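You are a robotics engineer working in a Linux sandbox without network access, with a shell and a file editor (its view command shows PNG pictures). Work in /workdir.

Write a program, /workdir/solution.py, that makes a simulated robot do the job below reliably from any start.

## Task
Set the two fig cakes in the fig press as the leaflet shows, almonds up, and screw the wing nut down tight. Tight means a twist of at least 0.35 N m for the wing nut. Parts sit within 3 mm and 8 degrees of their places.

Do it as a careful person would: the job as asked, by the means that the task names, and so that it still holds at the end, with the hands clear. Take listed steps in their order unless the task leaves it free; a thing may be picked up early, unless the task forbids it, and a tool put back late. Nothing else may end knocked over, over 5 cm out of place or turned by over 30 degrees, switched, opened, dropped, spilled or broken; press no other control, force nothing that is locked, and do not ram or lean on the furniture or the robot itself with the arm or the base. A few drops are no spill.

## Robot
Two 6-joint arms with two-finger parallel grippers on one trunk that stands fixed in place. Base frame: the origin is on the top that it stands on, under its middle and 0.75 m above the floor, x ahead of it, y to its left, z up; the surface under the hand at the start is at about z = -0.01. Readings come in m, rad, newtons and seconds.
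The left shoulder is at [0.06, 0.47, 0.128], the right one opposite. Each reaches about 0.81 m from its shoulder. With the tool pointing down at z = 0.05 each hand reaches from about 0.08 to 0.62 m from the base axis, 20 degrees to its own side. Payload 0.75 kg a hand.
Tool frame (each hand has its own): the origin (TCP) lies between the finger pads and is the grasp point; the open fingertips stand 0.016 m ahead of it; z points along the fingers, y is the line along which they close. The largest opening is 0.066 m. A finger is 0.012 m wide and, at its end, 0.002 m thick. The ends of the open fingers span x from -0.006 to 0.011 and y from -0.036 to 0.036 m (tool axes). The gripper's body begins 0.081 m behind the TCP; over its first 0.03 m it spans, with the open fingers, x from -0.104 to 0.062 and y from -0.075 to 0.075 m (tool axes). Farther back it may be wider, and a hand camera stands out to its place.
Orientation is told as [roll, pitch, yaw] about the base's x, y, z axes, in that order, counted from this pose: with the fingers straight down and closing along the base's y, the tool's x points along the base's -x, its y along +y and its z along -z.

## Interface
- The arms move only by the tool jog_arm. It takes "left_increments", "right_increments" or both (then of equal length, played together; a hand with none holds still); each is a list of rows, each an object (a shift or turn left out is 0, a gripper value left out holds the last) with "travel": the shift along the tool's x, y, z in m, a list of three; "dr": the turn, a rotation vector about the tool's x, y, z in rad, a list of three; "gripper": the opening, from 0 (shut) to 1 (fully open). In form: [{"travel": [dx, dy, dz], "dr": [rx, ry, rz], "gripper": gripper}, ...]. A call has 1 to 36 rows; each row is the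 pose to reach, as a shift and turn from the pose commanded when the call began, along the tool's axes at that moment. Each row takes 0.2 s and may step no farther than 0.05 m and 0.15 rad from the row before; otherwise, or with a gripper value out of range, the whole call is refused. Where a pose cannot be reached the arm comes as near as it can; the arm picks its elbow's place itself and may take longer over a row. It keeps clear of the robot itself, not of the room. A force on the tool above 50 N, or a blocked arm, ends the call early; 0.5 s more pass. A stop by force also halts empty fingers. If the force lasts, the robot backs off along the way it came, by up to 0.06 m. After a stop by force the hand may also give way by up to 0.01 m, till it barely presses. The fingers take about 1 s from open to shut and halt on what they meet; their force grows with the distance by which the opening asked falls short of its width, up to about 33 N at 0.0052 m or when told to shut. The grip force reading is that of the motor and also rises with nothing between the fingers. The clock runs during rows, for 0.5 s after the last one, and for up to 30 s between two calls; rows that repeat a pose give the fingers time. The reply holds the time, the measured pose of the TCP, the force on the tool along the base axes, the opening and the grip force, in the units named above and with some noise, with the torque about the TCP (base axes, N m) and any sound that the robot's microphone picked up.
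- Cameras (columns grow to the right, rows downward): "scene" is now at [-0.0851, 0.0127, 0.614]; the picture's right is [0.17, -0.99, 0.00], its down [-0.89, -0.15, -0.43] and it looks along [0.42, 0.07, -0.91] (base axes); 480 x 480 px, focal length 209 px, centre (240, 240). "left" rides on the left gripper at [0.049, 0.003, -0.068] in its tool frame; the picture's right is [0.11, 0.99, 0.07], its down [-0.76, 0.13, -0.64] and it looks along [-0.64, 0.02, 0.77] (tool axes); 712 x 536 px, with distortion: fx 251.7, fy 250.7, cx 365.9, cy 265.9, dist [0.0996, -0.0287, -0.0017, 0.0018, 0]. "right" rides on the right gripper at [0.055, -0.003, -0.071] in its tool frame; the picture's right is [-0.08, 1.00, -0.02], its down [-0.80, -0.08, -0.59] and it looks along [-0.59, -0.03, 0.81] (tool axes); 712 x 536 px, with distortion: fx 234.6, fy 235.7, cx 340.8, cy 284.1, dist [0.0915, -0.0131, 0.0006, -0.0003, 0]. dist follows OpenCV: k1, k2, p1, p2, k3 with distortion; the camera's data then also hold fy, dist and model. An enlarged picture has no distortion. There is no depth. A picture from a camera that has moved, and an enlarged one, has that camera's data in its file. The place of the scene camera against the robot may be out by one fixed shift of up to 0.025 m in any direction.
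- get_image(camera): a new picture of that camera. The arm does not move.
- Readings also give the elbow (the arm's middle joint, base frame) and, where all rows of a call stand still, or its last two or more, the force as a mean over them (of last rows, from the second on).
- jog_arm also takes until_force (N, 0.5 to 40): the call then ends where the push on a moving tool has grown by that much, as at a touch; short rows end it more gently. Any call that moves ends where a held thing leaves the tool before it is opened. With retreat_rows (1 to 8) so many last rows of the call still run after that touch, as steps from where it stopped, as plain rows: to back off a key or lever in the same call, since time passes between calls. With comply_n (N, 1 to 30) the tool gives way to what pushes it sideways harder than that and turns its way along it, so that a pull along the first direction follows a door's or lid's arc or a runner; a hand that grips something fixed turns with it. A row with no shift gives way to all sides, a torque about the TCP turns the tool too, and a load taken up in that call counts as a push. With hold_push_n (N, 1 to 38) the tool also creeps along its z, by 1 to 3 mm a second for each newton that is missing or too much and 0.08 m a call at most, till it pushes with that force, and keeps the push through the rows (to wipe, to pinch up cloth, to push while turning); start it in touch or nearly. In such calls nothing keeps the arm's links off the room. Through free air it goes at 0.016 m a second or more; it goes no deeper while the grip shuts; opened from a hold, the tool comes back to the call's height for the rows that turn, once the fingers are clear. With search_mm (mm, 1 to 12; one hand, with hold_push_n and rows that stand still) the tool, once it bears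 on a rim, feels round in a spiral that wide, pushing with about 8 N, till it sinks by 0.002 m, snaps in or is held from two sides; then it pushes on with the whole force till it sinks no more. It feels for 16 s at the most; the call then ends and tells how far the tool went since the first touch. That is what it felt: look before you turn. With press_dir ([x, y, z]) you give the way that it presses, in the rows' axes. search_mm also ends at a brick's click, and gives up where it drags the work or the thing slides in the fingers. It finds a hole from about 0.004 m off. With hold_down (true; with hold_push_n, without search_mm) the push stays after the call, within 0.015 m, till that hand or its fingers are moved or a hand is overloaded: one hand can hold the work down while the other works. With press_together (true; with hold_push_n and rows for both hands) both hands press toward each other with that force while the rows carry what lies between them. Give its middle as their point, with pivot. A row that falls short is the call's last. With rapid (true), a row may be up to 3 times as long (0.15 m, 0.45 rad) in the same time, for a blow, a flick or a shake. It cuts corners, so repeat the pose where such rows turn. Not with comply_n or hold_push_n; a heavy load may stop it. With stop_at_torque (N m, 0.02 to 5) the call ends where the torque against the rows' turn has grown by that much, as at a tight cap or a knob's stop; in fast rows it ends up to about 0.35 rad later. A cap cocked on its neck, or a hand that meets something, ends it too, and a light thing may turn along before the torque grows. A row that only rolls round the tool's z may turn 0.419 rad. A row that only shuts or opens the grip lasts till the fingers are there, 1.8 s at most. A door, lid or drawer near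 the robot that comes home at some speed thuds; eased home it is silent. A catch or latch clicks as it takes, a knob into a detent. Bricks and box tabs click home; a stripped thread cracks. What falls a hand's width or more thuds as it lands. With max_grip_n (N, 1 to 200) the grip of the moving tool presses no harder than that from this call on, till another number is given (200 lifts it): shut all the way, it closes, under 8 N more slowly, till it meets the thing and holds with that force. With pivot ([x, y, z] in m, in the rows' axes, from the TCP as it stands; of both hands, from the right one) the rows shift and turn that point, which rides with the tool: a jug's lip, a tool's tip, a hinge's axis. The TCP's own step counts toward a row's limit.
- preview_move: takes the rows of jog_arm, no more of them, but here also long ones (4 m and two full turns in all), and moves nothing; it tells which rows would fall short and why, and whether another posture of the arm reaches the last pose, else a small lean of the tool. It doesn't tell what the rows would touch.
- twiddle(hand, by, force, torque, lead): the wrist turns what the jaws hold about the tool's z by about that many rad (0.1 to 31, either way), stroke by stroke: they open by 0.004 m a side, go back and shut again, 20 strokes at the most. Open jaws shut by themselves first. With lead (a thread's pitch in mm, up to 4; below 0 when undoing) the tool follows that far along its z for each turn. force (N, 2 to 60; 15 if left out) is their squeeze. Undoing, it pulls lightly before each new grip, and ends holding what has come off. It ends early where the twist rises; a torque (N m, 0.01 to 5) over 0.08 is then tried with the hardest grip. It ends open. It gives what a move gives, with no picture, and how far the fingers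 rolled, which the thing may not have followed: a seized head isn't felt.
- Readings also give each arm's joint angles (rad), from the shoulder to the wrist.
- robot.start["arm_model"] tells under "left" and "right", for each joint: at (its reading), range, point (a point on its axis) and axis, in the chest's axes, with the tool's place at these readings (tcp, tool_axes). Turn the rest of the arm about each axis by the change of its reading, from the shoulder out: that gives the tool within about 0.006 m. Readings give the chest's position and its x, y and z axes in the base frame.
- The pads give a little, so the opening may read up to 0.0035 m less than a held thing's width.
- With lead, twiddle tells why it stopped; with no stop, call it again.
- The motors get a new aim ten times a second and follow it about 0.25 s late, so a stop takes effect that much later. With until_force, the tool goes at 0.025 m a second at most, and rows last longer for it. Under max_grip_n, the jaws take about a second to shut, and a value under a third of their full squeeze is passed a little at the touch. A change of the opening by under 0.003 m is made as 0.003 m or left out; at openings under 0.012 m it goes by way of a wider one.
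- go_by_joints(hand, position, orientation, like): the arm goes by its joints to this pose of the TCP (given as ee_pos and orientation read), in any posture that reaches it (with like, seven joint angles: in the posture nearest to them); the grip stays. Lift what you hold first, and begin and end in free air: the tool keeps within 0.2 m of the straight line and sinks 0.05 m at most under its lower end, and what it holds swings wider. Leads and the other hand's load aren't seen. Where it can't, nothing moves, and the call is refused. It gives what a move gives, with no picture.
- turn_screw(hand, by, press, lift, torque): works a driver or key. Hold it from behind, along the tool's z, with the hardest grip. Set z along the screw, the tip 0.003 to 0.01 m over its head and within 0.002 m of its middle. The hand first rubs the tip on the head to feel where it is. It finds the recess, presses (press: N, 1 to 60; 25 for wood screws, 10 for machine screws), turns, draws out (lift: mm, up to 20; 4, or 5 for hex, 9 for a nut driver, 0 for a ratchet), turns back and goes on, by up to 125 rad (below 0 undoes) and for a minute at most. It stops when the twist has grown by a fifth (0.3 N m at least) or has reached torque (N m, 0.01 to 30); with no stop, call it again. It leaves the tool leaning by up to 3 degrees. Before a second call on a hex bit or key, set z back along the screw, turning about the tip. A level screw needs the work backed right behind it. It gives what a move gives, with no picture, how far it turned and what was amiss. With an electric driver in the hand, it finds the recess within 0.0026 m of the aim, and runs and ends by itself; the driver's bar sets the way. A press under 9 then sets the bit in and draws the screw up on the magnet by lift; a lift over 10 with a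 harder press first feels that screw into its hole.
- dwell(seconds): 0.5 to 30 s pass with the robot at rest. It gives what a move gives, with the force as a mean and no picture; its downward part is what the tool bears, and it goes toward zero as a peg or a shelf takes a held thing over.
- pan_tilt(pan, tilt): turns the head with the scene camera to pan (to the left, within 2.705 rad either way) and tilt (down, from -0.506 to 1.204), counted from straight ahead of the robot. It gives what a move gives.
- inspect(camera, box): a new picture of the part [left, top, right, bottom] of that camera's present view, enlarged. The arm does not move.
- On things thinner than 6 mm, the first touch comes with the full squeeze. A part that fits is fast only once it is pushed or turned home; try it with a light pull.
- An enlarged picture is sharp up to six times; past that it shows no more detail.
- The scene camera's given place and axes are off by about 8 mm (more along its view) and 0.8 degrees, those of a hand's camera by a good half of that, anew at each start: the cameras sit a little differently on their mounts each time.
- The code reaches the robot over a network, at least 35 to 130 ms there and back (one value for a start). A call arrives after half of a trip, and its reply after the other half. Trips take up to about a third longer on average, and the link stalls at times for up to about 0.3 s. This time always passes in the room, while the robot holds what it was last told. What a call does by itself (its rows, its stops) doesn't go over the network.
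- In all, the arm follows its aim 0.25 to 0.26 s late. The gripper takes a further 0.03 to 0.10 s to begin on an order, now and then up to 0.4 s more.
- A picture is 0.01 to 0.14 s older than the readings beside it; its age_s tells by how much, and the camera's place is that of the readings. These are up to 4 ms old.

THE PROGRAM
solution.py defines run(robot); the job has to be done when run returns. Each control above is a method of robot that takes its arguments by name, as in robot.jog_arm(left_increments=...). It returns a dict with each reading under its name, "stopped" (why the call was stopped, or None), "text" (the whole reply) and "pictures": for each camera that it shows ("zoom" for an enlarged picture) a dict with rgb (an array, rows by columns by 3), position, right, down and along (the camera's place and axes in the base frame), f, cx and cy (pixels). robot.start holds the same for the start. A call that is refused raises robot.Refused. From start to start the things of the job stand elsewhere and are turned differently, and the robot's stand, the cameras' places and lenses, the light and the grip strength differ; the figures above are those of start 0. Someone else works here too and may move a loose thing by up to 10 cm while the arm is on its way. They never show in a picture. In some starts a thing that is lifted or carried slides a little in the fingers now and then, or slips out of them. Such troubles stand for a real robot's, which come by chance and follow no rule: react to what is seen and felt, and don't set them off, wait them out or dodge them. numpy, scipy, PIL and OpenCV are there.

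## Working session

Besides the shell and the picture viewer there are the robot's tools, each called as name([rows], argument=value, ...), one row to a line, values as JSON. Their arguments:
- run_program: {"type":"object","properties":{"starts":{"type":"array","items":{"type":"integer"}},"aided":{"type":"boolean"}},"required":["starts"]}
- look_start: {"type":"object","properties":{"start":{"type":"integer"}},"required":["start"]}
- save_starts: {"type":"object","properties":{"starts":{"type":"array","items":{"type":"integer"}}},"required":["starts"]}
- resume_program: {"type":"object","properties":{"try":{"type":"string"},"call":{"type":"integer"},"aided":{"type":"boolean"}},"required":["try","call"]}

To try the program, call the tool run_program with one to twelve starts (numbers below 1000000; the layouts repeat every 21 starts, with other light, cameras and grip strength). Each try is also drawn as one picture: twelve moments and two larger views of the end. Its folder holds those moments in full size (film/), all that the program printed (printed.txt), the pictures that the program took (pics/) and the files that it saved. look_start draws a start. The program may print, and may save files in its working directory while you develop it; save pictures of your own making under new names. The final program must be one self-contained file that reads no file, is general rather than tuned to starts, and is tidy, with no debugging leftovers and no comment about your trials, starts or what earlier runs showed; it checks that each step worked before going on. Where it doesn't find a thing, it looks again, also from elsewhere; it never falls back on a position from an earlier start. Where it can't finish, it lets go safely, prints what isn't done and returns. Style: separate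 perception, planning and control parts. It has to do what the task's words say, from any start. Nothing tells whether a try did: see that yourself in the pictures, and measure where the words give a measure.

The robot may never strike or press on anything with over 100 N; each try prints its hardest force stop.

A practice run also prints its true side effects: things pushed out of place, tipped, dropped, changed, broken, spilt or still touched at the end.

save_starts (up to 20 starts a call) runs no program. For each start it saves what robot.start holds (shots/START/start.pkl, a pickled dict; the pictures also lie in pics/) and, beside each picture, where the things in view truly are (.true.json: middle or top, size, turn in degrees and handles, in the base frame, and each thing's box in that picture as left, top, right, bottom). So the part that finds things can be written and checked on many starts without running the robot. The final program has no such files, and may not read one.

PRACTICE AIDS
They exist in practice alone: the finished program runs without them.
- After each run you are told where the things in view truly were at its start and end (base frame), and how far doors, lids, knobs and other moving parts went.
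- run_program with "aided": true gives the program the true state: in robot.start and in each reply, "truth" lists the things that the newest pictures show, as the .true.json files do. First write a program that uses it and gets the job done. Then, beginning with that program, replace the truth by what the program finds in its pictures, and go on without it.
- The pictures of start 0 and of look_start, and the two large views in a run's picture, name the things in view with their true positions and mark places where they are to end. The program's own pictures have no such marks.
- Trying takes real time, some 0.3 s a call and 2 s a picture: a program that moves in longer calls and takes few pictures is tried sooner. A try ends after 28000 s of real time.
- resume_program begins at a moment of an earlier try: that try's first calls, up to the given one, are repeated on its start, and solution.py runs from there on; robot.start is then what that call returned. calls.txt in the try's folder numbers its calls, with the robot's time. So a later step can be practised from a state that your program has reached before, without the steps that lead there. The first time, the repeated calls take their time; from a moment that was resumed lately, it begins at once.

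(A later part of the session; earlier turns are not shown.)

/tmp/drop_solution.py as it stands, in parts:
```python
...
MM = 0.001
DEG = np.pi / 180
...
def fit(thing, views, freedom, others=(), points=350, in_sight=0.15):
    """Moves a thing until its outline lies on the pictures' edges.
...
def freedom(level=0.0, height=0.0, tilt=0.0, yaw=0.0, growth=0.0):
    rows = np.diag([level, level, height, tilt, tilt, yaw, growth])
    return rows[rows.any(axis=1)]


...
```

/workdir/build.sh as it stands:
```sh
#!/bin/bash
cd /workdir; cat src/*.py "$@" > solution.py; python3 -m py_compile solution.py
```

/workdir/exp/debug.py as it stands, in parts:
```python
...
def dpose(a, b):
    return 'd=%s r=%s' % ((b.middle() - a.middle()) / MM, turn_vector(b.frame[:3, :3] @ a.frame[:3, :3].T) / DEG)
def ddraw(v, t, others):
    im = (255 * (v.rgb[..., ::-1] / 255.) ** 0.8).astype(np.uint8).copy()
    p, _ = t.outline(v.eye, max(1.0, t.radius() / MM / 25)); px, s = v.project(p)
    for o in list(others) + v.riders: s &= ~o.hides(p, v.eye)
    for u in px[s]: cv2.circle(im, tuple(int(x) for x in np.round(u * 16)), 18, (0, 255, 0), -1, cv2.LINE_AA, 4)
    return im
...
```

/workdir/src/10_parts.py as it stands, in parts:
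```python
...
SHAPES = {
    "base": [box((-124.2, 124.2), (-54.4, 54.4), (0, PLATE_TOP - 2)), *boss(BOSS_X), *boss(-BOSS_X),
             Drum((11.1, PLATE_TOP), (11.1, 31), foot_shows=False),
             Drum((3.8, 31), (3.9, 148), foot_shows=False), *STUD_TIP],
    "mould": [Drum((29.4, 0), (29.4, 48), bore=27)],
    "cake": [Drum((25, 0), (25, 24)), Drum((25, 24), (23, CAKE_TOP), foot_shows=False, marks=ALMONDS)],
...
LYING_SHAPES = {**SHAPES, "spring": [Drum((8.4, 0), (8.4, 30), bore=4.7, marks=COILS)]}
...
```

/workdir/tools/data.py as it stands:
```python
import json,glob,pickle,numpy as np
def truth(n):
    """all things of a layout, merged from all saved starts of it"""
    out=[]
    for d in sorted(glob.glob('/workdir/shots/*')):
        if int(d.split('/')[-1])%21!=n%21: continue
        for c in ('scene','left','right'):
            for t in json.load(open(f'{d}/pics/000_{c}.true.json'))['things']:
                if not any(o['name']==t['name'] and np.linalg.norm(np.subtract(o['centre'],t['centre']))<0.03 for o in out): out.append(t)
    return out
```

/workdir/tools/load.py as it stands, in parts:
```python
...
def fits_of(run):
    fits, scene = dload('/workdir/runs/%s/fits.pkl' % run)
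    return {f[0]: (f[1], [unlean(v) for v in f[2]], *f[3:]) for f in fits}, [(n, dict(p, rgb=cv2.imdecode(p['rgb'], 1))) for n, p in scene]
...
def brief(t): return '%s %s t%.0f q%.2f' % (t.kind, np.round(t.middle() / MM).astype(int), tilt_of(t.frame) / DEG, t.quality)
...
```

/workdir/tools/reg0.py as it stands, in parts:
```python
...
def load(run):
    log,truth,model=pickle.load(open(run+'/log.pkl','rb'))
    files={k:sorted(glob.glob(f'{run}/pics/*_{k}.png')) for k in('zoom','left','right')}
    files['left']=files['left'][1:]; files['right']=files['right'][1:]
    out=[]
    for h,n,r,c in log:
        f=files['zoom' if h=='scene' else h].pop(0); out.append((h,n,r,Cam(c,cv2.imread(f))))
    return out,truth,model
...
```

```bash
cd /workdir && cat src/70_press.py src/80_job.py; cat exp/debug.py
```

```text
# ======================================================================================
# Control: putting parts into the press
# ======================================================================================

class Fitter(Worker):
    """Guides a held part into its seat, and sees whether it sits there."""

    def aim_at_seat(self, arm, place):
        """Looks at what will guide the load, and tells the seat as this arm's camera sees it."""
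        world = self.world
        seat = place.seat(world.base)
        tool = raised(self.tool_for(arm, seat), 20 * MM)
        if place.kind == "mould":
            views = self.look(arm, replace(world.base, solids=boss(place.x)), tool, 45 * MM)
            world.move_press(self.refit(world.base, views, freedom(1.5 * MM, 1 * MM, yaw=0.5 * DEG)))
            return place.seat(world.base)
        if place.x:
            guide = min((thing for thing in world.press if thing.kind == "mould"),
                        key=lambda thing: np.linalg.norm(thing.position - seat.frame[:3, 3]))
            meant = guide.at(replace(PLACES[0], x=place.x).seat(world.base).frame)
        else:
            guide = meant = replace(world.base, kind="stud", solids=STUD_TIP)
        found = self.refit(guide, self.look(arm, guide, tool), freedom(1.5 * MM, 1 * MM))
        return replace(seat, frame=shifted(seat.frame, found.middle() - meant.middle()))

    def present(self, arm, place):
        """Brings the load just over what guides it; tells its seat, and the tool's pose to let go at."""
        seat = self.aim_at_seat(arm, place)
        for last in (False, True):
            tool = self.tool_for(arm, seat)
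            entry = raised(tool, seat.entry - self.fall(arm, tool, seat))
            self.travel(arm, raised(entry, 20 * MM))
            if not last:
                self.see_load(arm)
        arm.approach(raised(entry, 1.5 * MM), free=7 * MM, within=0.4 * MM)
        return seat, tool

    def insert(self, arm, place):
        for _ in range(3):
            seat, tool = self.present(arm, place)
            beyond = 1.5 * MM * (self.fall(arm, tool, seat) < 0.5 * MM)
            if arm.press_down(raised(tool, -beyond), gentle=8 * MM) < 5.5 * MM:
                thing = self.let_go(arm)
                thing.frame = shifted(thing.frame, thing.at(seat.frame).middle() - thing.middle())
                self.travel(arm, arm.goal)
                return self.check(arm, thing, seat, arm.goal)
            self.back_out(arm)
        raise Trouble(f"the {place.kind} did not go in")

    def check(self, arm, thing, seat, tool, least_quality=0.0):
        """Looks, from near a tool pose, whether a loose part sits in its seat or has stuck over it."""
        arm.open_to(OPENING)
        views = self.look(arm, thing, tool, 20 * MM)
        try:
            found = self.recognise(thing, views, freedom(1 * MM, 1.5 * MM, 1.5 * DEG, 3 * DEG))
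        except Trouble:
            doubt = freedom(1.5 * MM, 3 * MM, 8 * DEG, 10 * DEG)
            turns = pose(rotation=about(2, np.arange(0, PERIODS[thing.kind] or 0.1, 30 * DEG)))
            guesses = [thing.at(raised(thing.frame @ spin, height)) for spin in turns
                       for height in np.arange(0, seat.entry + 5 * MM, 7 * MM)]
            found = self.recognise(best_fit(guesses, views, doubt, self.neighbours(thing)), views, doubt / 2, thing)
        if found.quality < least_quality:
            raise Trouble(f"the {thing.kind} is not seen in its place")
        thing.frame = found.frame
        if not seat.holds(thing):
            raise Trouble(f"the {thing.kind} does not sit in its place")
        self.world.loose.remove(thing)
        self.world.press.append(thing)


class Screwer(Fitter):
    """Runs the wing nut down and tightens it."""

    # Readings of the twist, in N m. They take in the wrist's own friction, and the stack under
    # the nut settles, so they lie well over the twist that counts as tight.
    SEATED, ENOUGH, HELD, AIM = 0.15, 0.55, 0.78, 0.95
    PUSH = 26

    @staticmethod
    def nut_tool(arm, nut):
        """The upright pose around the nut's hub from which the wrist has room to turn it."""
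        hub = pose(nut.outward((0, 0, 9.5)) + PAD[2] * UP, about(2, yaw_of(nut.frame)) @ TOOL_DOWN)
        roll = arm.kin.solve(hub)[5]
        return hub @ pose(rotation=about(2, wrap(roll + 1.15, np.pi) - 1.15 - roll))

    def see_nut(self, nut, views, doubt):
        """The nut as pictures show it, also where it has not turned along with the fingers."""
        doubt, others = np.vstack([doubt, freedom(yaw=8 * DEG)]), self.neighbours(nut)
        turned = best_fit(map(nut.at, nut.frame @ pose(rotation=about(2, np.arange(0, 180, 15) * DEG))),
                          views, doubt, others)
        expected = best_fit([nut], views, doubt, others)
        return self.refit(turned if turned.quality > expected.quality + 0.03 else expected, views, doubt / 2, nut)

    def find_nut(self, arm, nut):
        """Looks at the nut from above; where it has shifted, so has the whole press."""
        views = self.look(arm, nut, raised(self.nut_tool(arm, nut), 45 * MM), 20 * MM)
        found = self.see_nut(nut, views, freedom(3 * MM, 1.5 * MM))
        base = self.world.base
        self.world.move_press(base.at(shifted(base.frame, (found.position - nut.position) * LEVEL)))
        nut.frame = found.frame

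    def nut_is_down(self):
        washer, nut = self.world.press[-2:]
        return (nut.position - washer.middle())[2] < 6.5 * MM

    def screw(self, arm, nut):
        """Turns the nut until it holds the twist, and once more if it is not then seen down on the washer."""
        arm.open_to(OPENING)
        self.find_nut(arm, nut)
        times_held = 0
        for _ in range(5):
            self.travel(arm, raised(self.nut_tool(arm, nut), 40 * MM))
            arm.approach(self.nut_tool(arm, nut), free=27 * MM)
            try:
                self.run_down(arm, nut)
                times_held += self.tighten(arm)
            finally:
                arm.give_way()
                arm.push_down(0)
                arm.open_to(OPENING)
            arm.rise(35 * MM)
            self.find_nut(arm, nut)
            if times_held >= (1 if self.nut_is_down() else 2):
                return
        raise Trouble("the nut does not get tight")

    def run_down(self, arm, nut):
        """Turns the nut, in half turns, until it bears; its wings pass between the open fingers."""
        for _ in range(20):
            arm.grip(GRIP_FORCES["nut"])
            if not 12 * MM < arm.width < 24 * MM:
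                raise Trouble("the fingers did not close on the nut")
            start = arm.angles[5]
            arm.push_down(self.PUSH / 2)
            bears = arm.twist(1.4 - start, PITCH / 2, stop_at_torque=self.SEATED)
            turned = arm.angles[5] - start
            nut.frame = nut.frame @ pose(-turned / (2 * np.pi) * PITCH * UP, about(2, -turned))
            if bears:
                return
            arm.push_down(0)
            arm.open_to(OPENING)
            if arm.twist(arm.kin.solve(self.nut_tool(arm, nut))[5] - arm.wanted[5], stop_at_torque=0.1):
                raise Trouble("the open fingers met the nut")
            found = self.see_nut(nut, [self.glance(arm, nut)], freedom(1 * MM, 0.7 * MM))
            nut.frame = shifted(found.frame, -np.clip(found.position - nut.position, -1 * MM, 1 * MM))
            arm.settle(self.nut_tool(arm, nut))
        raise Trouble("the nut does not come to bear")

    def press_yaw(self, arm):
        """How far the press is seen to be turned from where it is known to stand."""
        bar = next(thing for thing in self.world.press if thing.kind == "bar")
        found = fit(bar, [self.glance(arm, bar)], freedom(level=2 * MM, yaw=4 * DEG), self.neighbours(bar))
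        return wrap(yaw_of(found.frame) - yaw_of(bar.frame))

    def tighten(self, arm):
        """Turns on in small steps, pushing down so that the press stays put; tells whether the twist held."""
        arm.grip(200)
        arm.push_down(self.PUSH)
        yaw, strained, twists = self.press_yaw(arm), 0.0, []
        while arm.wanted[5] < 2.9:
            if arm.reading("wrist_torque")[2] > self.AIM:
                arm.rest(1.5)
                if arm.reading("wrist_torque")[2] > self.HELD:
                    return True
            twists.append(arm.reading("wrist_torque")[2])
            if strained > 7 * DEG:
                strained = 0.0
                if abs(self.press_yaw(arm) - yaw) > 4 * DEG:
                    return np.median(twists[-3:]) > self.ENOUGH
            before = arm.angles[5]
            if arm.twist(np.clip((self.AIM - twists[-1]) * 6, 1, 4) * DEG):
                break
            strained += (arm.angles[5] - before) * (twists[-1] > 0.3)
        return False


# ======================================================================================
# The job
# ======================================================================================

# A picture or a pose that is of no use may also show as an error of the numerical libraries.
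NUMERICAL_ERRORS = (ValueError, IndexError, cv2.error)


class Job(Screwer):
    """Goes through the leaflet's steps, and looks at everything anew after each setback."""

    SETBACKS = 30

    def __init__(self, robot):
        super().__init__(robot)
        self.tight = False

    def open_places(self):
        """The places of the press that are still to be filled, in the leaflet's order."""
        return PLACES[max(len(self.world.press) - 1, 0):] if self.world else PLACES

    def loads(self):
        return [arm.load for arm in self.arms.values() if arm.load]

    def nearest_arm(self, point):
        return self.take_turn(min(HANDS, key=lambda hand: np.linalg.norm(self.arms[hand].kin.shoulder - point)))

    def prepare(self):
        """Calibrates the arms and the cameras, and finds everything on the table."""
        self.withdraw()
        whole = self.cameras.picture("scene")
        tiles = self.cameras.scene_tiles(World.AREA)
        if not self.cameras.calibration:
            self.calibrate(tiles)
        self.cameras.from_scene([whole, *tiles])
        self.world, top = World(self.cameras.calibration.table), TopView(tiles, self.cameras.calibration.table)
        self.world.find_bystanders(whole)
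        self.world.find_base(top)
        for view in self.other_views(lambda: not self.world.press):
            self.world.find_base(view)
        if not self.world.press:
            raise Trouble("the press was not found")
        self.world.survey(top)
        if self.world.missing():
            raise Trouble(f"the {self.world.missing()[0]} is not among the parts that are laid out")

    def recover(self):
        """Backs out and looks at everything anew."""
        if self.world.lost_at is None:
            self.world.lost_at = next((arm.tool[:3, 3] for arm in self.arms.values() if not arm.parked), None)
        self.withdraw()
        top = TopView(self.cameras.scene_tiles(World.AREA), self.world.table)
        self.world.keep_what_stands(top)
        self.world.find_strays(top, self.loads())
        for place in self.open_places()[:1]:
            if place.kind in self.world.missing() and not self.loads():
                self.look_into(place)
        for arm in self.arms.values():
            arm.mishaps += 1
            if arm.load and (arm.mishaps > 1 or self.world.missing(self.loads())):
                self.put_away(arm)
        for view in self.other_views(lambda: self.world.missing(self.loads())):
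            self.world.find_strays(view)
        if self.world.missing(self.loads()):
            self.world.doubted.clear()

    def withdraw(self):
        for arm in self.arms.values():
            if self.world and not arm.parked:
                self.back_out(arm)
            self.park(arm)

    def look_into(self, place):
        """Looks whether a missing part has fallen into its place."""
        seat = place.seat(self.world.base)
        thing = self.world.resting(place.kind).at(seat.frame)
        arm = self.nearest_arm(thing.position)
        self.world.loose.append(thing)
        try:
            self.check(arm, thing, seat, overhead(arm.kin, thing.middle() + 0.06 * UP), least_quality=0.43)
        except Trouble:
            if thing.frame is seat.frame:
                self.world.loose.remove(thing)

    def other_views(self, needed):
        """Looks over the table with the hands' cameras, which see behind things, while that is needed."""
        for (hand, arm), posture in itertools.product(self.arms.items(), LOOKOUTS):
            if needed():
                self.travel(self.take_turn(hand), lookout(arm.kin, *posture))
                arm.open_to(OPENING)
                yield TopView(self.with_riders(arm, self.cameras.hand_tiles(arm)), self.world.table)

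    def plan_move(self, thing, seat):
        """Chooses a hand, has it look closely at the part, and plans its move toward a seat."""
        try:
            move = self.planner(thing).next_move(seat)
            arm, tool, hands = self.take_turn(move.hand), thing.frame @ move.grasp.frame, [move.hand]
        except Trouble:
            arm = self.nearest_arm(thing.position)
            tool, hands = overhead(arm.kin, thing.middle()), HANDS
        arm.open_to(OPENING)
        views = self.look(arm, thing, raised(tool, 45 * MM), 20 * MM)
        try:
            self.locate(thing, views)
            return self.planner(thing).next_move(seat, hands)
        except Trouble:
            self.world.doubt(thing)
            raise

    def fill(self, place):
        """Brings a part into a place of the press; where one hand cannot, by way of the table."""
        for _ in range(5):
            for arm in self.arms.values():
                if arm.load:
                    return self.insert(arm, place)
            seat = place.seat(self.world.base)
            thing = choose_part(self.world, place.kind, seat)
            move = self.plan_move(thing, seat)
            arm = self.take_turn(move.hand)
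            self.take(arm, thing, move.grasp)
            if move.seat is not seat:
                self.set_down(arm, move.seat)
        raise Trouble(f"the {place.kind} does not get to the press")

    def finish(self):
        nut = self.world.press[-1]
        self.screw(self.nearest_arm(nut.position), nut)
        self.tight = True

    def advance(self, shaken):
        if not (self.world and self.world.press):
            self.prepare()
        elif shaken:
            self.recover()
        elif self.open_places():
            self.fill(self.open_places()[0])
        else:
            self.finish()

    def work(self):
        setbacks, shaken = 0, False
        while not self.tight and setbacks < self.SETBACKS:
            try:
                self.advance(shaken)
                shaken = False
            except (Trouble, *NUMERICAL_ERRORS) as trouble:
                print(f"Setback: {trouble}.")
                setbacks, shaken = setbacks + 1, True

    def leave(self):
        """Sets down what a hand still holds, gets the hands clear, and tells how the job stands."""
        try:
            self.withdraw()
            for arm in self.arms.values():
                if arm.load:
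                    self.put_away(arm)
                    self.withdraw()
        except Trouble as trouble:
            print(f"The hands may not be clear: {trouble}.")
        for place in self.open_places():
            print(f"Not done: a {place.kind} is not in the press.")
        if not self.tight:
            print("Not done: the nut is not tight.")
        elif not self.nut_is_down():
            print("Not done: the nut holds the twist, but is not seen down on the washer.")
        else:
            print("Done: the press is assembled and its nut is tight.")


def run(robot):
    job = Job(robot)
    try:
        job.work()
    finally:
        job.leave()


# ---- development harness ----
import pickle, time, sys, traceback, functools
np.set_printoptions(precision=1, suppress=True, linewidth=200)
DBG = dict(n=0, calls=0, depth=0, fits=[], t0=time.time())
def log(*a): print('%4d' % DBG['calls'], ' ' * DBG['depth'], *a, flush=True)
def dpose(a, b):
    return 'd=%s r=%s' % ((b.middle() - a.middle()) / MM, turn_vector(b.frame[:3, :3] @ a.frame[:3, :3].T) / DEG)
def ddraw(v, t, others):
    im = (255 * (v.rgb[..., ::-1] / 255.) ** 0.8).astype(np.uint8).copy()
    p, _ = t.outline(v.eye, max(1.0, t.radius() / MM / 25)); px, s = v.project(p)
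    for o in list(others) + v.riders: s &= ~o.hides(p, v.eye)
    for u in px[s]: cv2.circle(im, tuple(int(x) for x in np.round(u * 16)), 18, (0, 255, 0), -1, cv2.LINE_AA, 4)
    return im
def lean_view(v):
    w = copy.copy(v); w.__dict__.pop('slopes', None); w.rgb = cv2.imencode('.jpg', v.rgb, [1, 95])[1]; return w
def state(arm, tag):
    log(tag, 'tool', arm.tool[:3, 3] / MM, 'miss', arm.miss() / MM, 'q6 %.0f' % (arm.angles[5] / DEG), 'lag %.1f' % ((arm.aim - arm.angles)[5] / DEG), 'F', arm.reading('force'), 'T', arm.reading('wrist_torque').round(2).tolist(), 'w %.1f' % (arm.width / MM))
def nut_truth(robot, hand):
    r = robot.get_image(camera=hand); T = r['truth']
    T = T if isinstance(T, list) else sum((v if isinstance(v, list) else v.get('things', []) for v in T.values() if isinstance(v, (list, dict))), [])
    log('TRUTH', [(t['name'][-4:], t['centre'], t['yaw'], t['tilt'], t['foot_top_z']) for t in T if t['name'] in ('wing nut', 'press base', 'brass washer')])
def install():
    G = globals(); fit0 = fit
    def fit1(thing, views, freedom, others=(), **k):
        out = fit0(thing, views, freedom, others, **k)
        if views[0].size[0] > 500 and thing.kind != 'fingers' and not k:
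            DBG['n'] += 1
            log('fit#%d %s q=%.2f %s' % (DBG['n'], thing.kind, out.quality, dpose(thing, out)))
            cv2.imwrite('f%03d.jpg' % DBG['n'], np.hstack([cv2.resize(ddraw(v, out, [o for o in others if o is not thing]), (712, 536)) for v in views]))
            DBG['fits'].append((DBG['n'], copy.copy(thing), [lean_view(v) for v in views], freedom, [copy.copy(o) for o in others if o is not thing], copy.copy(out)))
        return out
    G['fit'] = fit1
    def wrap_(cls, name, before=None, after=None):
        if not hasattr(cls, name): return
        f = getattr(cls, name)
        def g(self, *a, **k):
            if before: log(name, before(self, *a, **k))
            DBG['depth'] += 1
            try: r = f(self, *a, **k)
            finally: DBG['depth'] -= 1
            if after: log(name, '->', after(self, r))
            return r
        setattr(cls, name, g)
    TR = []
    def trace(self, r):
        s = ' '.join('%.0f:%.1f/%.1f/%.0f' % t for t in TR); TR.clear(); return '%s | %s F=%s' % ('' if r is None else np.round(r / MM, 1), s, self.reading('force'))
    s0 = Arm.slide
    def s1(self, *a, **k):
        s0(self, *a, **k); m = self.miss() / MM; TR.append((self.goal[2, 3] / MM, np.hypot(*m[:2]), -m[2], self.reading('force')[2]))
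    Arm.slide = s1
    for n in ('approach', 'press_down', 'rise', 'wiggle'): wrap_(Arm, n, None, trace)
    wrap_(Calibration, 'polish', None, lambda s, r: '%s %s %s' % ([len(s.matches[i][0]) if i in s.matches else 0 for i in range(len(s.shots))], *[s._arm_errors(h)[:6] / DEG for h in HANDS]))
    wrap_(Arm, 'twist', None, lambda a, r: 'z %.1f miss %s q6 %.0f Fz %.0f Tz %.2f w %.1f' % (a.tool[2, 3] / MM, a.miss() / MM, a.angles[5] / DEG, a.reading('force')[2], a.reading('wrist_torque')[2], a.width / MM))
    wrap_(Arm, 'grip', None, lambda s, r: 'w=%.1f f=%s' % (s.width / MM, s.reading('finger_force')))
    wrap_(Planner, 'next_move', None, lambda s, m: '%s cost %.1f lean %.0f w %.1f to %s' % (m.hand, m.cost, np.degrees(np.arccos(-m.grasp.frame[2, 2])) * np.sign(m.grasp.frame[2, 0]), m.grasp.width / MM, m.seat.frame[:3, 3] / MM))
    wrap_(Job, 'fill', lambda s, p: '======== %s %s  t=%.0f cpu=%.0f' % (p.kind, p.x, time.time() - DBG['t0'], time.process_time()) + checkpoint(s, '%d' % DBG['calls']))
    wrap_(Job, 'finish', lambda s: checkpoint(s, '%d' % DBG['calls']), lambda s, r: 'nut at %s over washer %.1f' % (s.world.base.inward(s.world.press[-1].position), (s.world.press[-1].position - s.world.press[-2].middle())[2] / MM))
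    wrap_(Job, 'recover', lambda s: checkpoint(s, '%d' % DBG['calls']))
    wrap_(Job, 'press_yaw', None, lambda s, r: '%.1f' % (r / DEG))
    wrap_(Job, 'tighten', None, lambda s, r: r)
    wrap_(Arm, 'push_down', lambda a, f: 'Tz %.2f Fz %.0f' % (a.reading('wrist_torque')[2], a.reading('force')[2]), lambda a, r: 'Tz %.2f Fz %.0f miss %s' % (a.reading('wrist_torque')[2], a.reading('force')[2], a.miss() / MM))
    h0 = Seat.holds
    def h1(s, t):
        e = inverse(s.frame) @ t.frame; r = h0(s, t)
        log('holds', t.kind, r, (t.middle() - t.at(s.frame).middle()) / MM, 'tilt %.1f spin %.1f' % (tilt_of(e) / DEG, wrap(yaw_of(e), np.pi) / DEG)); return r
    Seat.holds = h1
    def t1(s, *a): Exception.__init__(s, *a); log('TROUBLE', *a, ' '.join('%.0f:%.1f/%.1f/%.0f' % t for t in TR[-12:])); TR.clear()
    Trouble.__init__ = t1
    wrap_(Job, 'see_load', None, lambda s, r: [(a.load.middle() / MM, a.load.frame[:3, 2] / DEG, 'w', a.width / MM) for a in s.arms.values() if a.load])
    wrap_(Job, 'aim_at_seat', None, lambda s, r: r.frame[:3, 3] / MM)
    for n in ('prepare', 'recover'):
        wrap_(Job, n, None, lambda s, r: 'scale %.3f table %.1f ' % (s.world.scale, s.world.table / MM) + ', '.join('%s %s t%.0f q%.2f' % (t.kind, np.round(t.middle() / MM).astype(int), tilt_of(t.frame) / DEG, t.quality) for t in (s.world.things[3:] if DBG["calls"] < 100 else s.world.loose[::-1] + s.world.press[:1])))
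def checkpoint(job, name, extra=None):
    j = copy.copy(job); j.arms = {h: copy.copy(a) for h, a in job.arms.items()}; j.cameras = copy.copy(job.cameras); j.cameras.robot = None
    for a in j.arms.values(): a.robot = None
    c = j.cameras.calibration = copy.copy(job.cameras.calibration); c.shots = c.matches = c.reference = None
    c.top = View(dict(job.cameras.lenses['scene'], rgb=np.zeros((2, 2, 3))), c.top.frame)
    import io
    class P(pickle.Pickler):
        def persistent_id(self, o): return o.__name__ if isinstance(o, type) and globals().get(o.__name__) is o else None
    with open('ck_%s.pkl' % name, 'wb') as f: P(f).dump((j, [e for e in extra or () if not isinstance(e, Arm)], DBG['calls']))
    return ''
def ddump(o, name):
    class P(pickle.Pickler):
        def persistent_id(self, o): return o.__name__ if isinstance(o, type) and globals().get(o.__name__) is o else None
    with open(name, 'wb') as f: P(f).dump(o)
def dload(name):
    class U(pickle.Unpickler):
        def persistent_load(self, n): return globals()[n]
    return U(open(name, 'rb')).load()
def restore(robot, name):
    job, extra, DBG['calls'] = dload(name); job.cameras.robot = robot
    for a in job.arms.values(): a.robot = robot
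    return job, extra
class Spy:
    def __init__(self, robot): self.r = robot; self.start = robot.start; self.Refused = robot.Refused; self.scene = []
    def __getattr__(self, n):
        def f(**k):
            DBG['calls'] += 1; r = getattr(self.r, n)(**k)
            if k.get('camera') == 'scene':
                for p in r['pictures'].values(): self.scene.append((DBG['calls'], dict(p, rgb=cv2.imencode('.jpg', np.ascontiguousarray(p['rgb'], dtype=np.uint8), [1, 96])[1])))
            odd = {key: v for key, v in r.items() if v and ('sound' in key or 'heard' in key or key == 'stopped' or 'short' in key)}
            odd.update({'text': l for l in r['text'].split('\n') if n != 'get_image' and n != 'inspect' and not l.startswith(('left', 'right', 'chest', 'head', 'clock', 'stopped'))})
            if odd: log('!!', n, odd)
            return r
        return f
Job.SETBACKS = 10
def main(robot): run_plain(robot)
run_plain = run
def run(robot):
    out = sys.stdout; sys.stdout = open('out.txt', 'w'); install(); spy = Spy(robot); pickle.dump({k: v for k, v in robot.start.items() if k != 'pictures'}, open('start.pkl', 'wb'))
    try: main(spy)
    except Exception: traceback.print_exc(file=sys.stdout)
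    finally:
        log('end t=%.0f cpu=%.0f' % (time.time() - DBG['t0'], time.process_time())); ddump((DBG['fits'], spy.scene), 'fits.pkl'); sys.stdout = out
        print(''.join(l[:160].rstrip() + '\n' for l in open('out.txt').readlines()[-3:]))
```

```bash
cd /workdir && ./build.sh && cat tools/lint.py && python3 tools/lint.py; cat tools/strays.py; cat tools/load.py; ls runs | tail -30; awk 'length>120' solution.py | wc -l
```

```text
"""undefined globals, unknown attributes, unused definitions, long lines"""
import ast,builtins,symtable,glob,re
src=''.join(open(f).read() for f in sorted(glob.glob('/workdir/src/*.py'))); top=symtable.symtable(src,'s','exec')
G={s.get_name() for s in top.get_symbols() if s.is_assigned() or s.is_imported()}|set(dir(builtins))
def walk(t):
    for s in t.get_symbols():
        if s.is_global() and s.is_referenced() and s.get_name() not in G: print('undefined',s.get_name(),'in',t.get_name())
    for c in t.get_children(): walk(c)
walk(top); tree=ast.parse(src)
defs={n.name for n in ast.walk(tree) if isinstance(n,(ast.FunctionDef,ast.ClassDef))}|{n.attr for n in ast.walk(tree) if isinstance(n,ast.Attribute) and isinstance(n.ctx,ast.Store)}|{n.id for n in ast.walk(tree) if isinstance(n,ast.Name) and isinstance(n.ctx,ast.Store)}
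for n in ast.walk(tree):
    if isinstance(n,ast.Attribute) and isinstance(n.value,ast.Name) and n.value.id in('self','arm','world','thing','job') and n.attr not in defs: print('unknown attr',n.attr,n.lineno)
for d in defs:
    if len(re.findall(r'\b%s\b'%d,src))<2 and d not in('run','__init__'): print('unused',d)
print('lines',src.count('\n'),'long',[i+1 for i,l in enumerate(src.split('\n')) if len(l)>120])
lines 2464 long []
exec(open('/workdir/tools/load.py').read())
import re
def cases():
    done=set()
    for f in sorted(glob.glob('/workdir/runs/03[2-9]*/out.txt')):
        L=open(f).read()
        for m in re.finditer(r'DROP (\w+) at \[(.*?)\]\n(.*?) (\d+) +recover \n',L,re.S):
            T=sum((eval(t) for t in re.findall(r'TRUTH (.*)',m.group(3))),[]); at=np.array(m.group(2).split(),float)
            if T and (f,m.group(1)) not in done: done.add((f,m.group(1))); yield f.split('/')[-2],int(m.group(4)),m.group(1),T
def prepared(run,c):
    job,top=recover_inputs(run,c); w=job.world
    first=dload(min(glob.glob('/workdir/runs/%s/ck_*.pkl'%run),key=lambda f:int(f.split('_')[-1][:-4])))[0]
    w.changes=Changes(first_top(run,job),first.world.loose); w.lost_at=next((a.tool[:3,3] for a in job.arms.values() if not a.parked),None); w.keep_what_stands(top); return job,top
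if __name__=='__main__':
    part,of=map(int,sys.argv[1:3])
    for run,c,kind,T in [x for x in cases() if len(sys.argv)==3 or str(x[1]) in sys.argv[3:] or x[2] in sys.argv[3:]][part::of]:
        job,top=prepared(run,c); w=job.world; n=len(w.loose); t0=time.time(); a0=w._admit; tops=[]
        def a1(top,found,count): tops.extend('%s m%.1f'%(brief(t),w._merit(t,top.eye)) for t in found[:3]); a0(top,found,count)
        w._admit=a1; w.find_strays(top); out=[]
        for t in w.loose[n:]:
            e,tilt=min((np.linalg.norm(t.middle()-x[0]),x[2]) for x in T); out.append('%s ax%.0f err %.0f true t%d'%(brief(t),np.arctan2(t.frame[1,2],t.frame[0,2])/DEG,e/MM,tilt))
        print(run[-2:],c,kind,out,'%.0fs'%(time.time()-t0),tops if not out or e>0.012 else '',flush=True)
"""exec the current sources + debug harness in this namespace"""
import glob
for f in sorted(glob.glob('/workdir/src/*.py')) + ['/workdir/exp/debug.py']:
    exec(compile(open(f).read(), f, 'exec'), globals())
def unlean(v):
    if v.rgb.ndim != 3: v.rgb = cv2.imdecode(v.rgb, 1)
    return v
def fits_of(run):
    fits, scene = dload('/workdir/runs/%s/fits.pkl' % run)
    return {f[0]: (f[1], [unlean(v) for v in f[2]], *f[3:]) for f in fits}, [(n, dict(p, rgb=cv2.imdecode(p['rgb'], 1))) for n, p in scene]
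import json, os
def pic(f):
    d = json.load(open(f[:-4] + '.json')); d['rgb'] = cv2.imread(f)[..., ::-1]; return d
def calib_inputs(run):
    """scene view, tiles, and for each hand (angles, view) of the calibration, from a run's pictures"""
    n = int(run.split('start')[1]); P = sorted(glob.glob('/workdir/runs/%s/pics/*.png' % run), key=lambda f: int(os.path.basename(f).split('_')[0]))
    f = '/workdir/runs/%s/start.pkl' % run
    st = pickle.load(open(f if os.path.exists(f) else '/workdir/shots/%d/start.pkl' % n, 'rb'))
    kin = {h: Kinematics(st['arm_model'][h], st['chest position']) for h in HANDS}
    first = [i for i, f in enumerate(P) if f.endswith('left.png')][1]
    tiles = [View(pic(f)) for f in P[:first] if 'zoom' in f]; whole = View(pic([f for f in P if 'scene' in f][1])); shots = []
    for h in HANDS:
        tool = pose(st[h + '_ee_pos'], Rotation.from_euler('xyz', st[h + '_orientation']).as_matrix() @ TOOL_DOWN)
        views = [View(pic(f)) for f in P if f.endswith(h + '.png')]; mount = inverse(tool) @ views[0].told
        shots += [(h, kin[h].solve(v.told @ inverse(mount)), v) for v in views[1:]]
    return kin, whole, tiles, shots
def calibrated(run):
    """calibration, whole view and tiles of a run (cached)"""
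    kin, whole, tiles, shots = calib_inputs(run); f = '/workdir/runs/%s/cal.pkl' % run
    if not os.path.exists(f):
        c = Calibration(kin, tiles)
        for h in HANDS: c.add(h, [s[1:] for s in shots if s[0] == h][:9])
        c.polish(); pickle.dump((c.scene_camera, c.table), open(f, 'wb'))
    cam, table = pickle.load(open(f, 'rb'))
    for v in [whole] + tiles: v.frame = cam
    return table, whole, tiles
def show_top(top, things, name, lo, hi, zoom=2):
    a, b = [((np.array(p) - top.CORNER) / MM).astype(int) for p in (lo, hi)]
    im = cv2.resize(top.rgb[a[0]:b[0], a[1]:b[1], ::-1], None, fx=zoom, fy=zoom, interpolation=cv2.INTER_CUBIC); eye = top.frame[:3, 3]
    for t in things:
        p = t.outline(eye, 3.0)[0]; p = eye + (p - eye) * (eye[2] - top.height) / (eye[2] - p[:, 2:])
        for u in ((p[:, :2] - top.CORNER) / MM - a + .5) * zoom - .5: cv2.circle(im, (int(u[1]), int(u[0])), 1, (0, 255, 0), -1)
    cv2.imwrite(name, im[::-1, ::-1])
def recover_inputs(run, call):
    """job at a recover checkpoint and the top view that it then took"""
    job, _, _ = dload('/workdir/runs/%s/ck_%d.pkl' % (run, call)); scene = [(n, p) for n, p in fits_of(run)[1] if n > call]
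    k = next((i for i in range(1, len(scene)) if scene[i][0] > scene[i - 1][0] + 1), len(scene))
    return job, TopView([View(p, job.cameras.calibration.scene_camera) for _, p in scene[:k]], job.world.table)
def brief(t): return '%s %s t%.0f q%.2f' % (t.kind, np.round(t.middle() / MM).astype(int), tilt_of(t.frame) / DEG, t.quality)
def first_top(run, job):
    scene = fits_of(run)[1]; k = next((i for i in range(1, len(scene)) if scene[i][0] > scene[i - 1][0] + 1), len(scene))
    return TopView([View(p, job.cameras.calibration.scene_camera) for _, p in scene[1:k]], job.world.table)
031_start61
031_start9
032_start63
032_start64
032_start65
032_start67
032_start70
032_start73
032_start75
032_start79
032_start82
033_start105
033_start107
033_start108
033_start110
033_start113
033_start115
033_start117
033_start123
033_start124
033_start20
034_start64
034_start67
034_start70
034_start79
034_start82
034_start85
034_start90
034_start98
wholes.pkl
0
```

```bash
cd /workdir && cat tools/mock.py | head -150; cat exp/drop.py
```

```text
"""dry run of planning and control: ideal robot, no pictures"""
import sys; sys.path[:0]=['/workdir/tools']
exec(open('/workdir/tools/load.py').read())
import data
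N={'press base':'base','steel mould':'mould','fig cake':'cake','wooden follower':'follower','press bar':'bar','press spring':'spring','brass washer':'washer','wing nut':'nut','stoneware crock':'crock'}
def world_of(n):
    TT=data.truth(n); b=[t for t in TT if t['name']=='press base'][0]; w=World(b['foot_top_z'][0]); w.scale=b['size'][0]/.25
    for t in TT:
        k=N.get(t['name'],t['name']); F=pose(t['centre'][:2]+[t['foot_top_z'][0]],about(2,t['yaw']*DEG))
        if k not in SHAPES: continue
        th=Thing(k,SHAPES[k],F,w.scale)
        if k=='leaflet': th.scale=t['size'][0]/.42; th.frame=F@pose((0,-t['size'][1]/2,0))
        elif k=='crock': th.scale=1.0
        if k=='fig board': th.scale=t['size'][0]/.17
        (w.press if k=='base' else w.loose if k in HOLDS else w.boards if k in BOARDS else w.fixed).append(th)
    w.surveyed=w.ground(); return w
class Mock:
    class Refused(Exception): pass
    def __init__(s,n):
        s.start=pickle.load(open(f'/workdir/shots/{n}/start.pkl','rb')); s.state={k:v for k,v in s.start.items() if k!='pictures'}; s.state['stopped']=None; s.state['text']=''; s.calls=s.pics=0; s.turned=0
        s.cmd={h:pose(s.start[h+'_ee_pos'],Rotation.from_euler('xyz',s.start[h+'_orientation']).as_matrix()@TOOL_DOWN) for h in HANDS}
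    def reply(s):
        s.calls+=1
        for h in HANDS:
            a=s.job.arms[h]; T=a.told.tool(a.wanted)
            s.state[h+'_ee_pos']=T[:3,3]; s.state[h+'_orientation']=Rotation.from_matrix(T[:3,:3]@TOOL_DOWN).as_euler('xyz')
        return dict(s.state)
    def jog_arm(s,**k):
        for h in HANDS:
            rows=k.get(h+'_increments'); prev=np.eye(4)
            if not rows: continue
            assert len(rows)<=36
            for r in rows:
                T=pose(r.get('travel',(0,0,0)),turn(r.get('dr',(0,0,0)))); d=inverse(prev)@T; prev=T; v=turn_vector(d[:3,:3])
                if np.linalg.norm(d[:3,3])>0.05 or np.linalg.norm(v)>0.15: raise s.Refused('step %s %s'%(d[:3,3]/MM,v/DEG))
                if 'gripper' in r:
                    w=r['gripper']*OPENING
                    s.state[h+'_grip_width']=w if w>0 else s.meets
        if k.get('stop_at_torque',0)>0.12:
            s.turned+=1
            if s.turned>11:
                for h in HANDS: s.state[h+'_wrist_torque']=[0,0,1.1]
                return dict(s.reply(),stopped='torque')
        return s.reply()
    def go_by_joints(s,**k): return s.reply()
    def dwell(s,**k): return s.reply()
    def get_image(s,camera): s.pics+=1; return dict(s.reply(),pictures=s.start['pictures'])
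def dry(n,extra=None):
    r=Mock(n); job=r.job=Job(r); G=globals(); out=[]; t0=time.process_time()
    G['fit']=lambda thing,*a,**k: replace(thing,quality=0.7)
    def prepare():
        for a in job.arms.values(): job.park(a)
        job.world=world_of(n); c=job.cameras.calibration=Calibration({h:a.told for h,a in job.arms.items()},[job.cameras.picture('scene')])
        for h in HANDS: c.told_mounts[h]=c.mounts[h]=inverse(r.cmd[h])@job.cameras.picture(h).told
    job.prepare=prepare
    def close_up(arm,*a): r.pics+=1; arm.rest(); return job.cameras.on_hand(arm.hand)
    job.cameras.close_up=close_up; job.recover=job.withdraw; G['with_almonds']=lambda c,v: c
    take=job.take
    def take1(arm,thing,grasp): r.meets=grasp.width; out.append('%s:%s%.0f'%(thing.kind[:3],arm.hand[0],np.degrees(np.arccos(-grasp.frame[2,2])))); take(arm,thing,grasp)
    job.take=take1
    if extra: extra(job)
    try: job.work()
    except SystemError: pass
    print(n,*out,'calls',r.calls,'pics',r.pics,'cpu %.0f'%(time.process_time()-t0),flush=True)
if __name__=='__main__':
    for n in map(int,sys.argv[1:]):
        try: dry(n)
        except Exception: print(n,traceback.format_exc(-3))

def main(robot):
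    rng = np.random.default_rng(int(abs(robot.start['left_force'][0] * 1e4 + robot.start['pictures']['scene']['f'] * 1e3)))
    todo = list(rng.choice(['mould', 'cake', 'follower', 'bar', 'spring', 'washer', 'nut'], 3, replace=False, p=np.array([3, 4, 3, 2, 3, 3, 3]) / 21)); log('DROPS', todo)
    f0 = Arm.follow
    def follow(a, path, pace=0.03):
        if a.load and a.load.kind in todo and len(path) > 30 and np.linalg.norm((a.kin.tool(path[-1]) - a.goal)[:2, 3]) > 0.06:
            todo.remove(a.load.kind); k = int(rng.uniform(0.15, 1) * len(path)); kind = a.load.kind
            f0(a, path[:k], pace); log('DROP', kind, 'at', a.tool[:3, 3] / MM)
            a._jog([{"gripper": min(1.0, (a.width + 4 * MM) / OPENING)}] * 3); a._jog([{"gripper": 0.0}] * 4); a._call('dwell', seconds=3)
            for cam in ('scene', a.hand):
                T = robot.get_image(camera=cam)['truth']
                T = T if isinstance(T, list) else sum((v if isinstance(v, list) else v.get('things', []) for v in T.values() if isinstance(v, (list, dict))), [])
                log('TRUTH', [(t['centre'], t['yaw'], t['tilt']) for t in T if kind in t['name']])
            a._check_load()
        else: f0(a, path, pace)
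    Arm.follow = follow; Job.SETBACKS = 16
    run_plain(robot)
```

```bash
cd /workdir && export OMP_NUM_THREADS=1 && (timeout 560 python3 tools/strays.py 0 2 mould cake follower bar nut > /tmp/s0.txt 2>&1 & timeout 560 python3 tools/strays.py 1 2 mould cake follower bar nut > /tmp/s1.txt 2>&1; wait); cat /tmp/s0.txt /tmp/s1.txt | cut -c1-260
```

```text
63 254 cake ['cake [349 396  14] t180 q0.87 ax167 err 2 true t0'] 22s 
63 928 nut ['nut [199  -6   4] t1 q0.70 ax46 err 2 true t0'] 20s 
64 527 follower ['follower [392 135  13] t112 q0.61 ax34 err 7 true t111'] 41s 
65 462 cake ['cake [319 249   3] t0 q0.71 ax172 err 2 true t0'] 27s 
67 550 follower ['follower [362 128  18] t112 q0.50 ax-28 err 3 true t111'] 43s 
70 897 nut ['nut [257 214   6] t94 q0.52 ax-161 err 4 true t96'] 22s 
73 853 nut ['nut [252   1   8] t1 q0.71 ax-13 err 7 true t0'] 20s 
79 262 cake ['cake [309 -21   9] t0 q0.76 ax157 err 4 true t0'] 21s 
64 264 cake ['cake [325 179   7] t1 q0.73 ax171 err 6 true t0'] 24s 
67 518 follower ['follower [400 186  18] t109 q0.49 ax-29 err 3 true t111'] 42s 
70 879 nut ['nut [287 214  10] t1 q0.57 ax61 err 3 true t0'] 20s 
82 613 bar ['bar [ 358 -139    4] t3 q0.83 ax-110 err 6 true t0'] 6s 
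85 875 nut ['nut [307 284   5] t2 q0.56 ax107 err 8 true t0'] 21s 
90 436 follower ['follower [246 -78  17] t1 q0.61 ax170 err 2 true t0'] 38s 
63 447 follower ['follower [166 133  15] t102 q0.45 ax-175 err 1 true t102'] 39s 
64 322 cake ['cake [302 172   6] t1 q0.73 ax-177 err 7 true t0'] 22s 
65 119 mould ['mould [324 248  25] t31 q0.63 ax75 err 3 true t30'] 14s 
67 117 mould ['mould [324  51  25] t89 q0.62 ax-42 err 3 true t90'] 10s 
70 261 cake ['cake [ 30 100  12] t1 q0.77 ax-145 err 4 true t0'] 22s 
73 245 cake ['cake [ 74 191  23] t92 q0.68 ax116 err 7 true t90'] 23s 
75 950 nut ['nut [122 -37   7] t70 q0.35 ax28 err 5 true t68'] 19s 
82 568 bar ['bar [419 -37   1] t1 q0.81 ax-141 err 4 true t0'] 6s 
67 117 mould ['mould [319 131  20] t0 q0.48 ax68 err 3 true t0'] 13s 
70 256 cake ['cake [280  81  11] t1 q0.69 ax179 err 2 true t0'] 21s 
79 258 cake ['cake [ 36 101   8] t180 q0.85 ax-45 err 4 true t180'] 21s 
85 538 bar ['bar [276 -83   4] t3 q0.91 ax-1 err 5 true t4'] 5s 
90 246 cake ['cake [221 278  10] t0 q0.74 ax-127 err 6 true t0'] 24s 
98 452 follower ['follower [224 338  17] t1 q0.56 ax-128 err 3 true t0'] 44s 
```

```bash
cd /workdir && export OMP_NUM_THREADS=1 && cat > /tmp/ls.py <<'E'
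exec(open('/workdir/tools/load.py').read())
rows=[]
for run,n in (('034_start85',84),('034_start90',97),('034_start98',126)):
    F,_=fits_of(run); thing,views,fr,others,out=F[n]
    print(run,n,brief(thing),'->',brief(out))
    for name,S in (('plain',SHAPES),('coils',LYING_SHAPES)):
        t=replace(thing,solids=S['spring']); f=fit(t,views,fr,others); g=fit(t,views,np.vstack([2.5*fr,freedom(tilt=7*DEG)]),others)
        l=fit(f,views[-1:],freedom(level=.3*MM),others,points=150)
        print('  ',name,brief(f),dpose(out,f),'wide',brief(g),'latest %.2f'%l.quality)
    rows.append(np.hstack([cv2.resize(ddraw(v,f,others),(534,402)) for v in views[:2]]+[np.zeros((402,534,3),np.uint8)]*(2-len(views))))
cv2.imwrite('/tmp/ls.png',np.vstack(rows))
E
python3 /tmp/ls.py
```

```text
034_start85 84 spring [284 341   6] t94 q0.50 -> spring [283 340   7] t94 q0.41
   plain spring [283 340   7] t94 q0.42 d=[ 0. -0.  0.] r=[ 0.  -0.  -0.1] wide spring [283 344   5] t102 q0.37 latest 0.37
   coils spring [283 340   7] t94 q0.39 d=[ 0.2 -0.3  0.5] r=[ 0.  -0.  -0.3] wide spring [283 340   8] t91 q0.40 latest 0.41
034_start90 97 spring [139 -83   6] t105 q0.37 -> spring [141 -84   0] t105 q0.33
   plain spring [141 -84   0] t105 q0.33 d=[ 0.  -0.   0.1] r=[ 0.   0.  -0.1] wide spring [139 -85  -3] t114 q0.32 latest 0.40
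   coils spring [139 -85   1] t105 q0.29 d=[-2.1 -1.2  1. ] r=[0.  0.  2.2] wide spring [140 -84  -2] t113 q0.32 latest 0.31
034_start98 126 spring [163 -47   8] t90 q0.32 -> spring [170 -48  -1] t90 q0.16
   plain spring [170 -48  -1] t90 q0.16 d=[-0.2  0.  -0.1] r=[-0.  -0.   0.9] wide spring [178 -50 -15] t94 q0.17 latest 0.14
   coils spring [169 -48   0] t90 q0.12 d=[-0.9  0.1  0.9] r=[ 0.   0.  -3.4] wide spring [175 -49  -4] t95 q0.14 latest 0.13
```

```bash
cd /workdir && export OMP_NUM_THREADS=1 && timeout 500 python3 tools/mock.py 0 5 8 19
```

```text
0 mou:l10 mou:l10 cak:l10 cak:l10 fol:r20 fol:l20 bar:r10 bar:l0 spr:l0 was:l10 nut:r0 nut:l0 calls 800 pics 119 cpu 55
5 mou:l0 mou:l10 cak:l10 cak:l10 fol:r10 fol:l20 bar:r10 spr:r10 was:r10 nut:r30 nut:l0 calls 760 pics 114 cpu 33
8 mou:r10 mou:l10 cak:r10 cak:l20 fol:r0 fol:l10 bar:r20 spr:l0 was:l0 nut:l0 calls 713 pics 109 cpu 20
19 mou:r10 mou:r0 mou:l10 cak:l10 cak:l10 fol:l10 fol:r10 fol:l10 bar:r20 spr:r20 was:r20 nut:r0 nut:l0 calls 840 pics 124 cpu 54
```

View /tmp/ls.png

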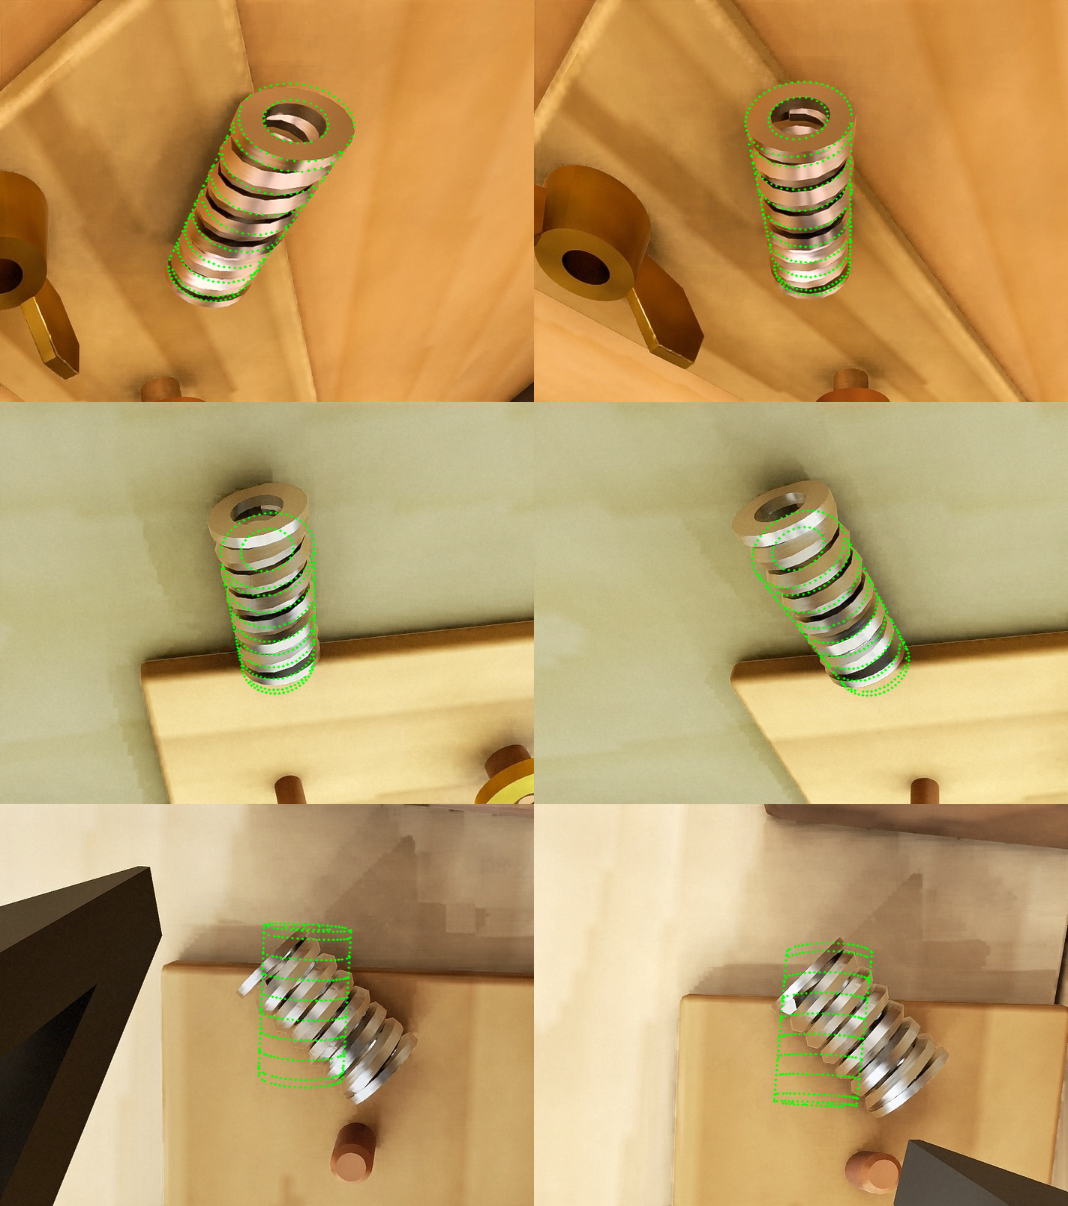

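```bash
cd /workdir && ./build.sh && tail -8 solution.py && rm -rf src_bak_035 && cp -r src src_bak_035
```

```text
def run(robot):
    job = Job(robot)
    try:
        job.work()
    finally:
        job.leave()
```

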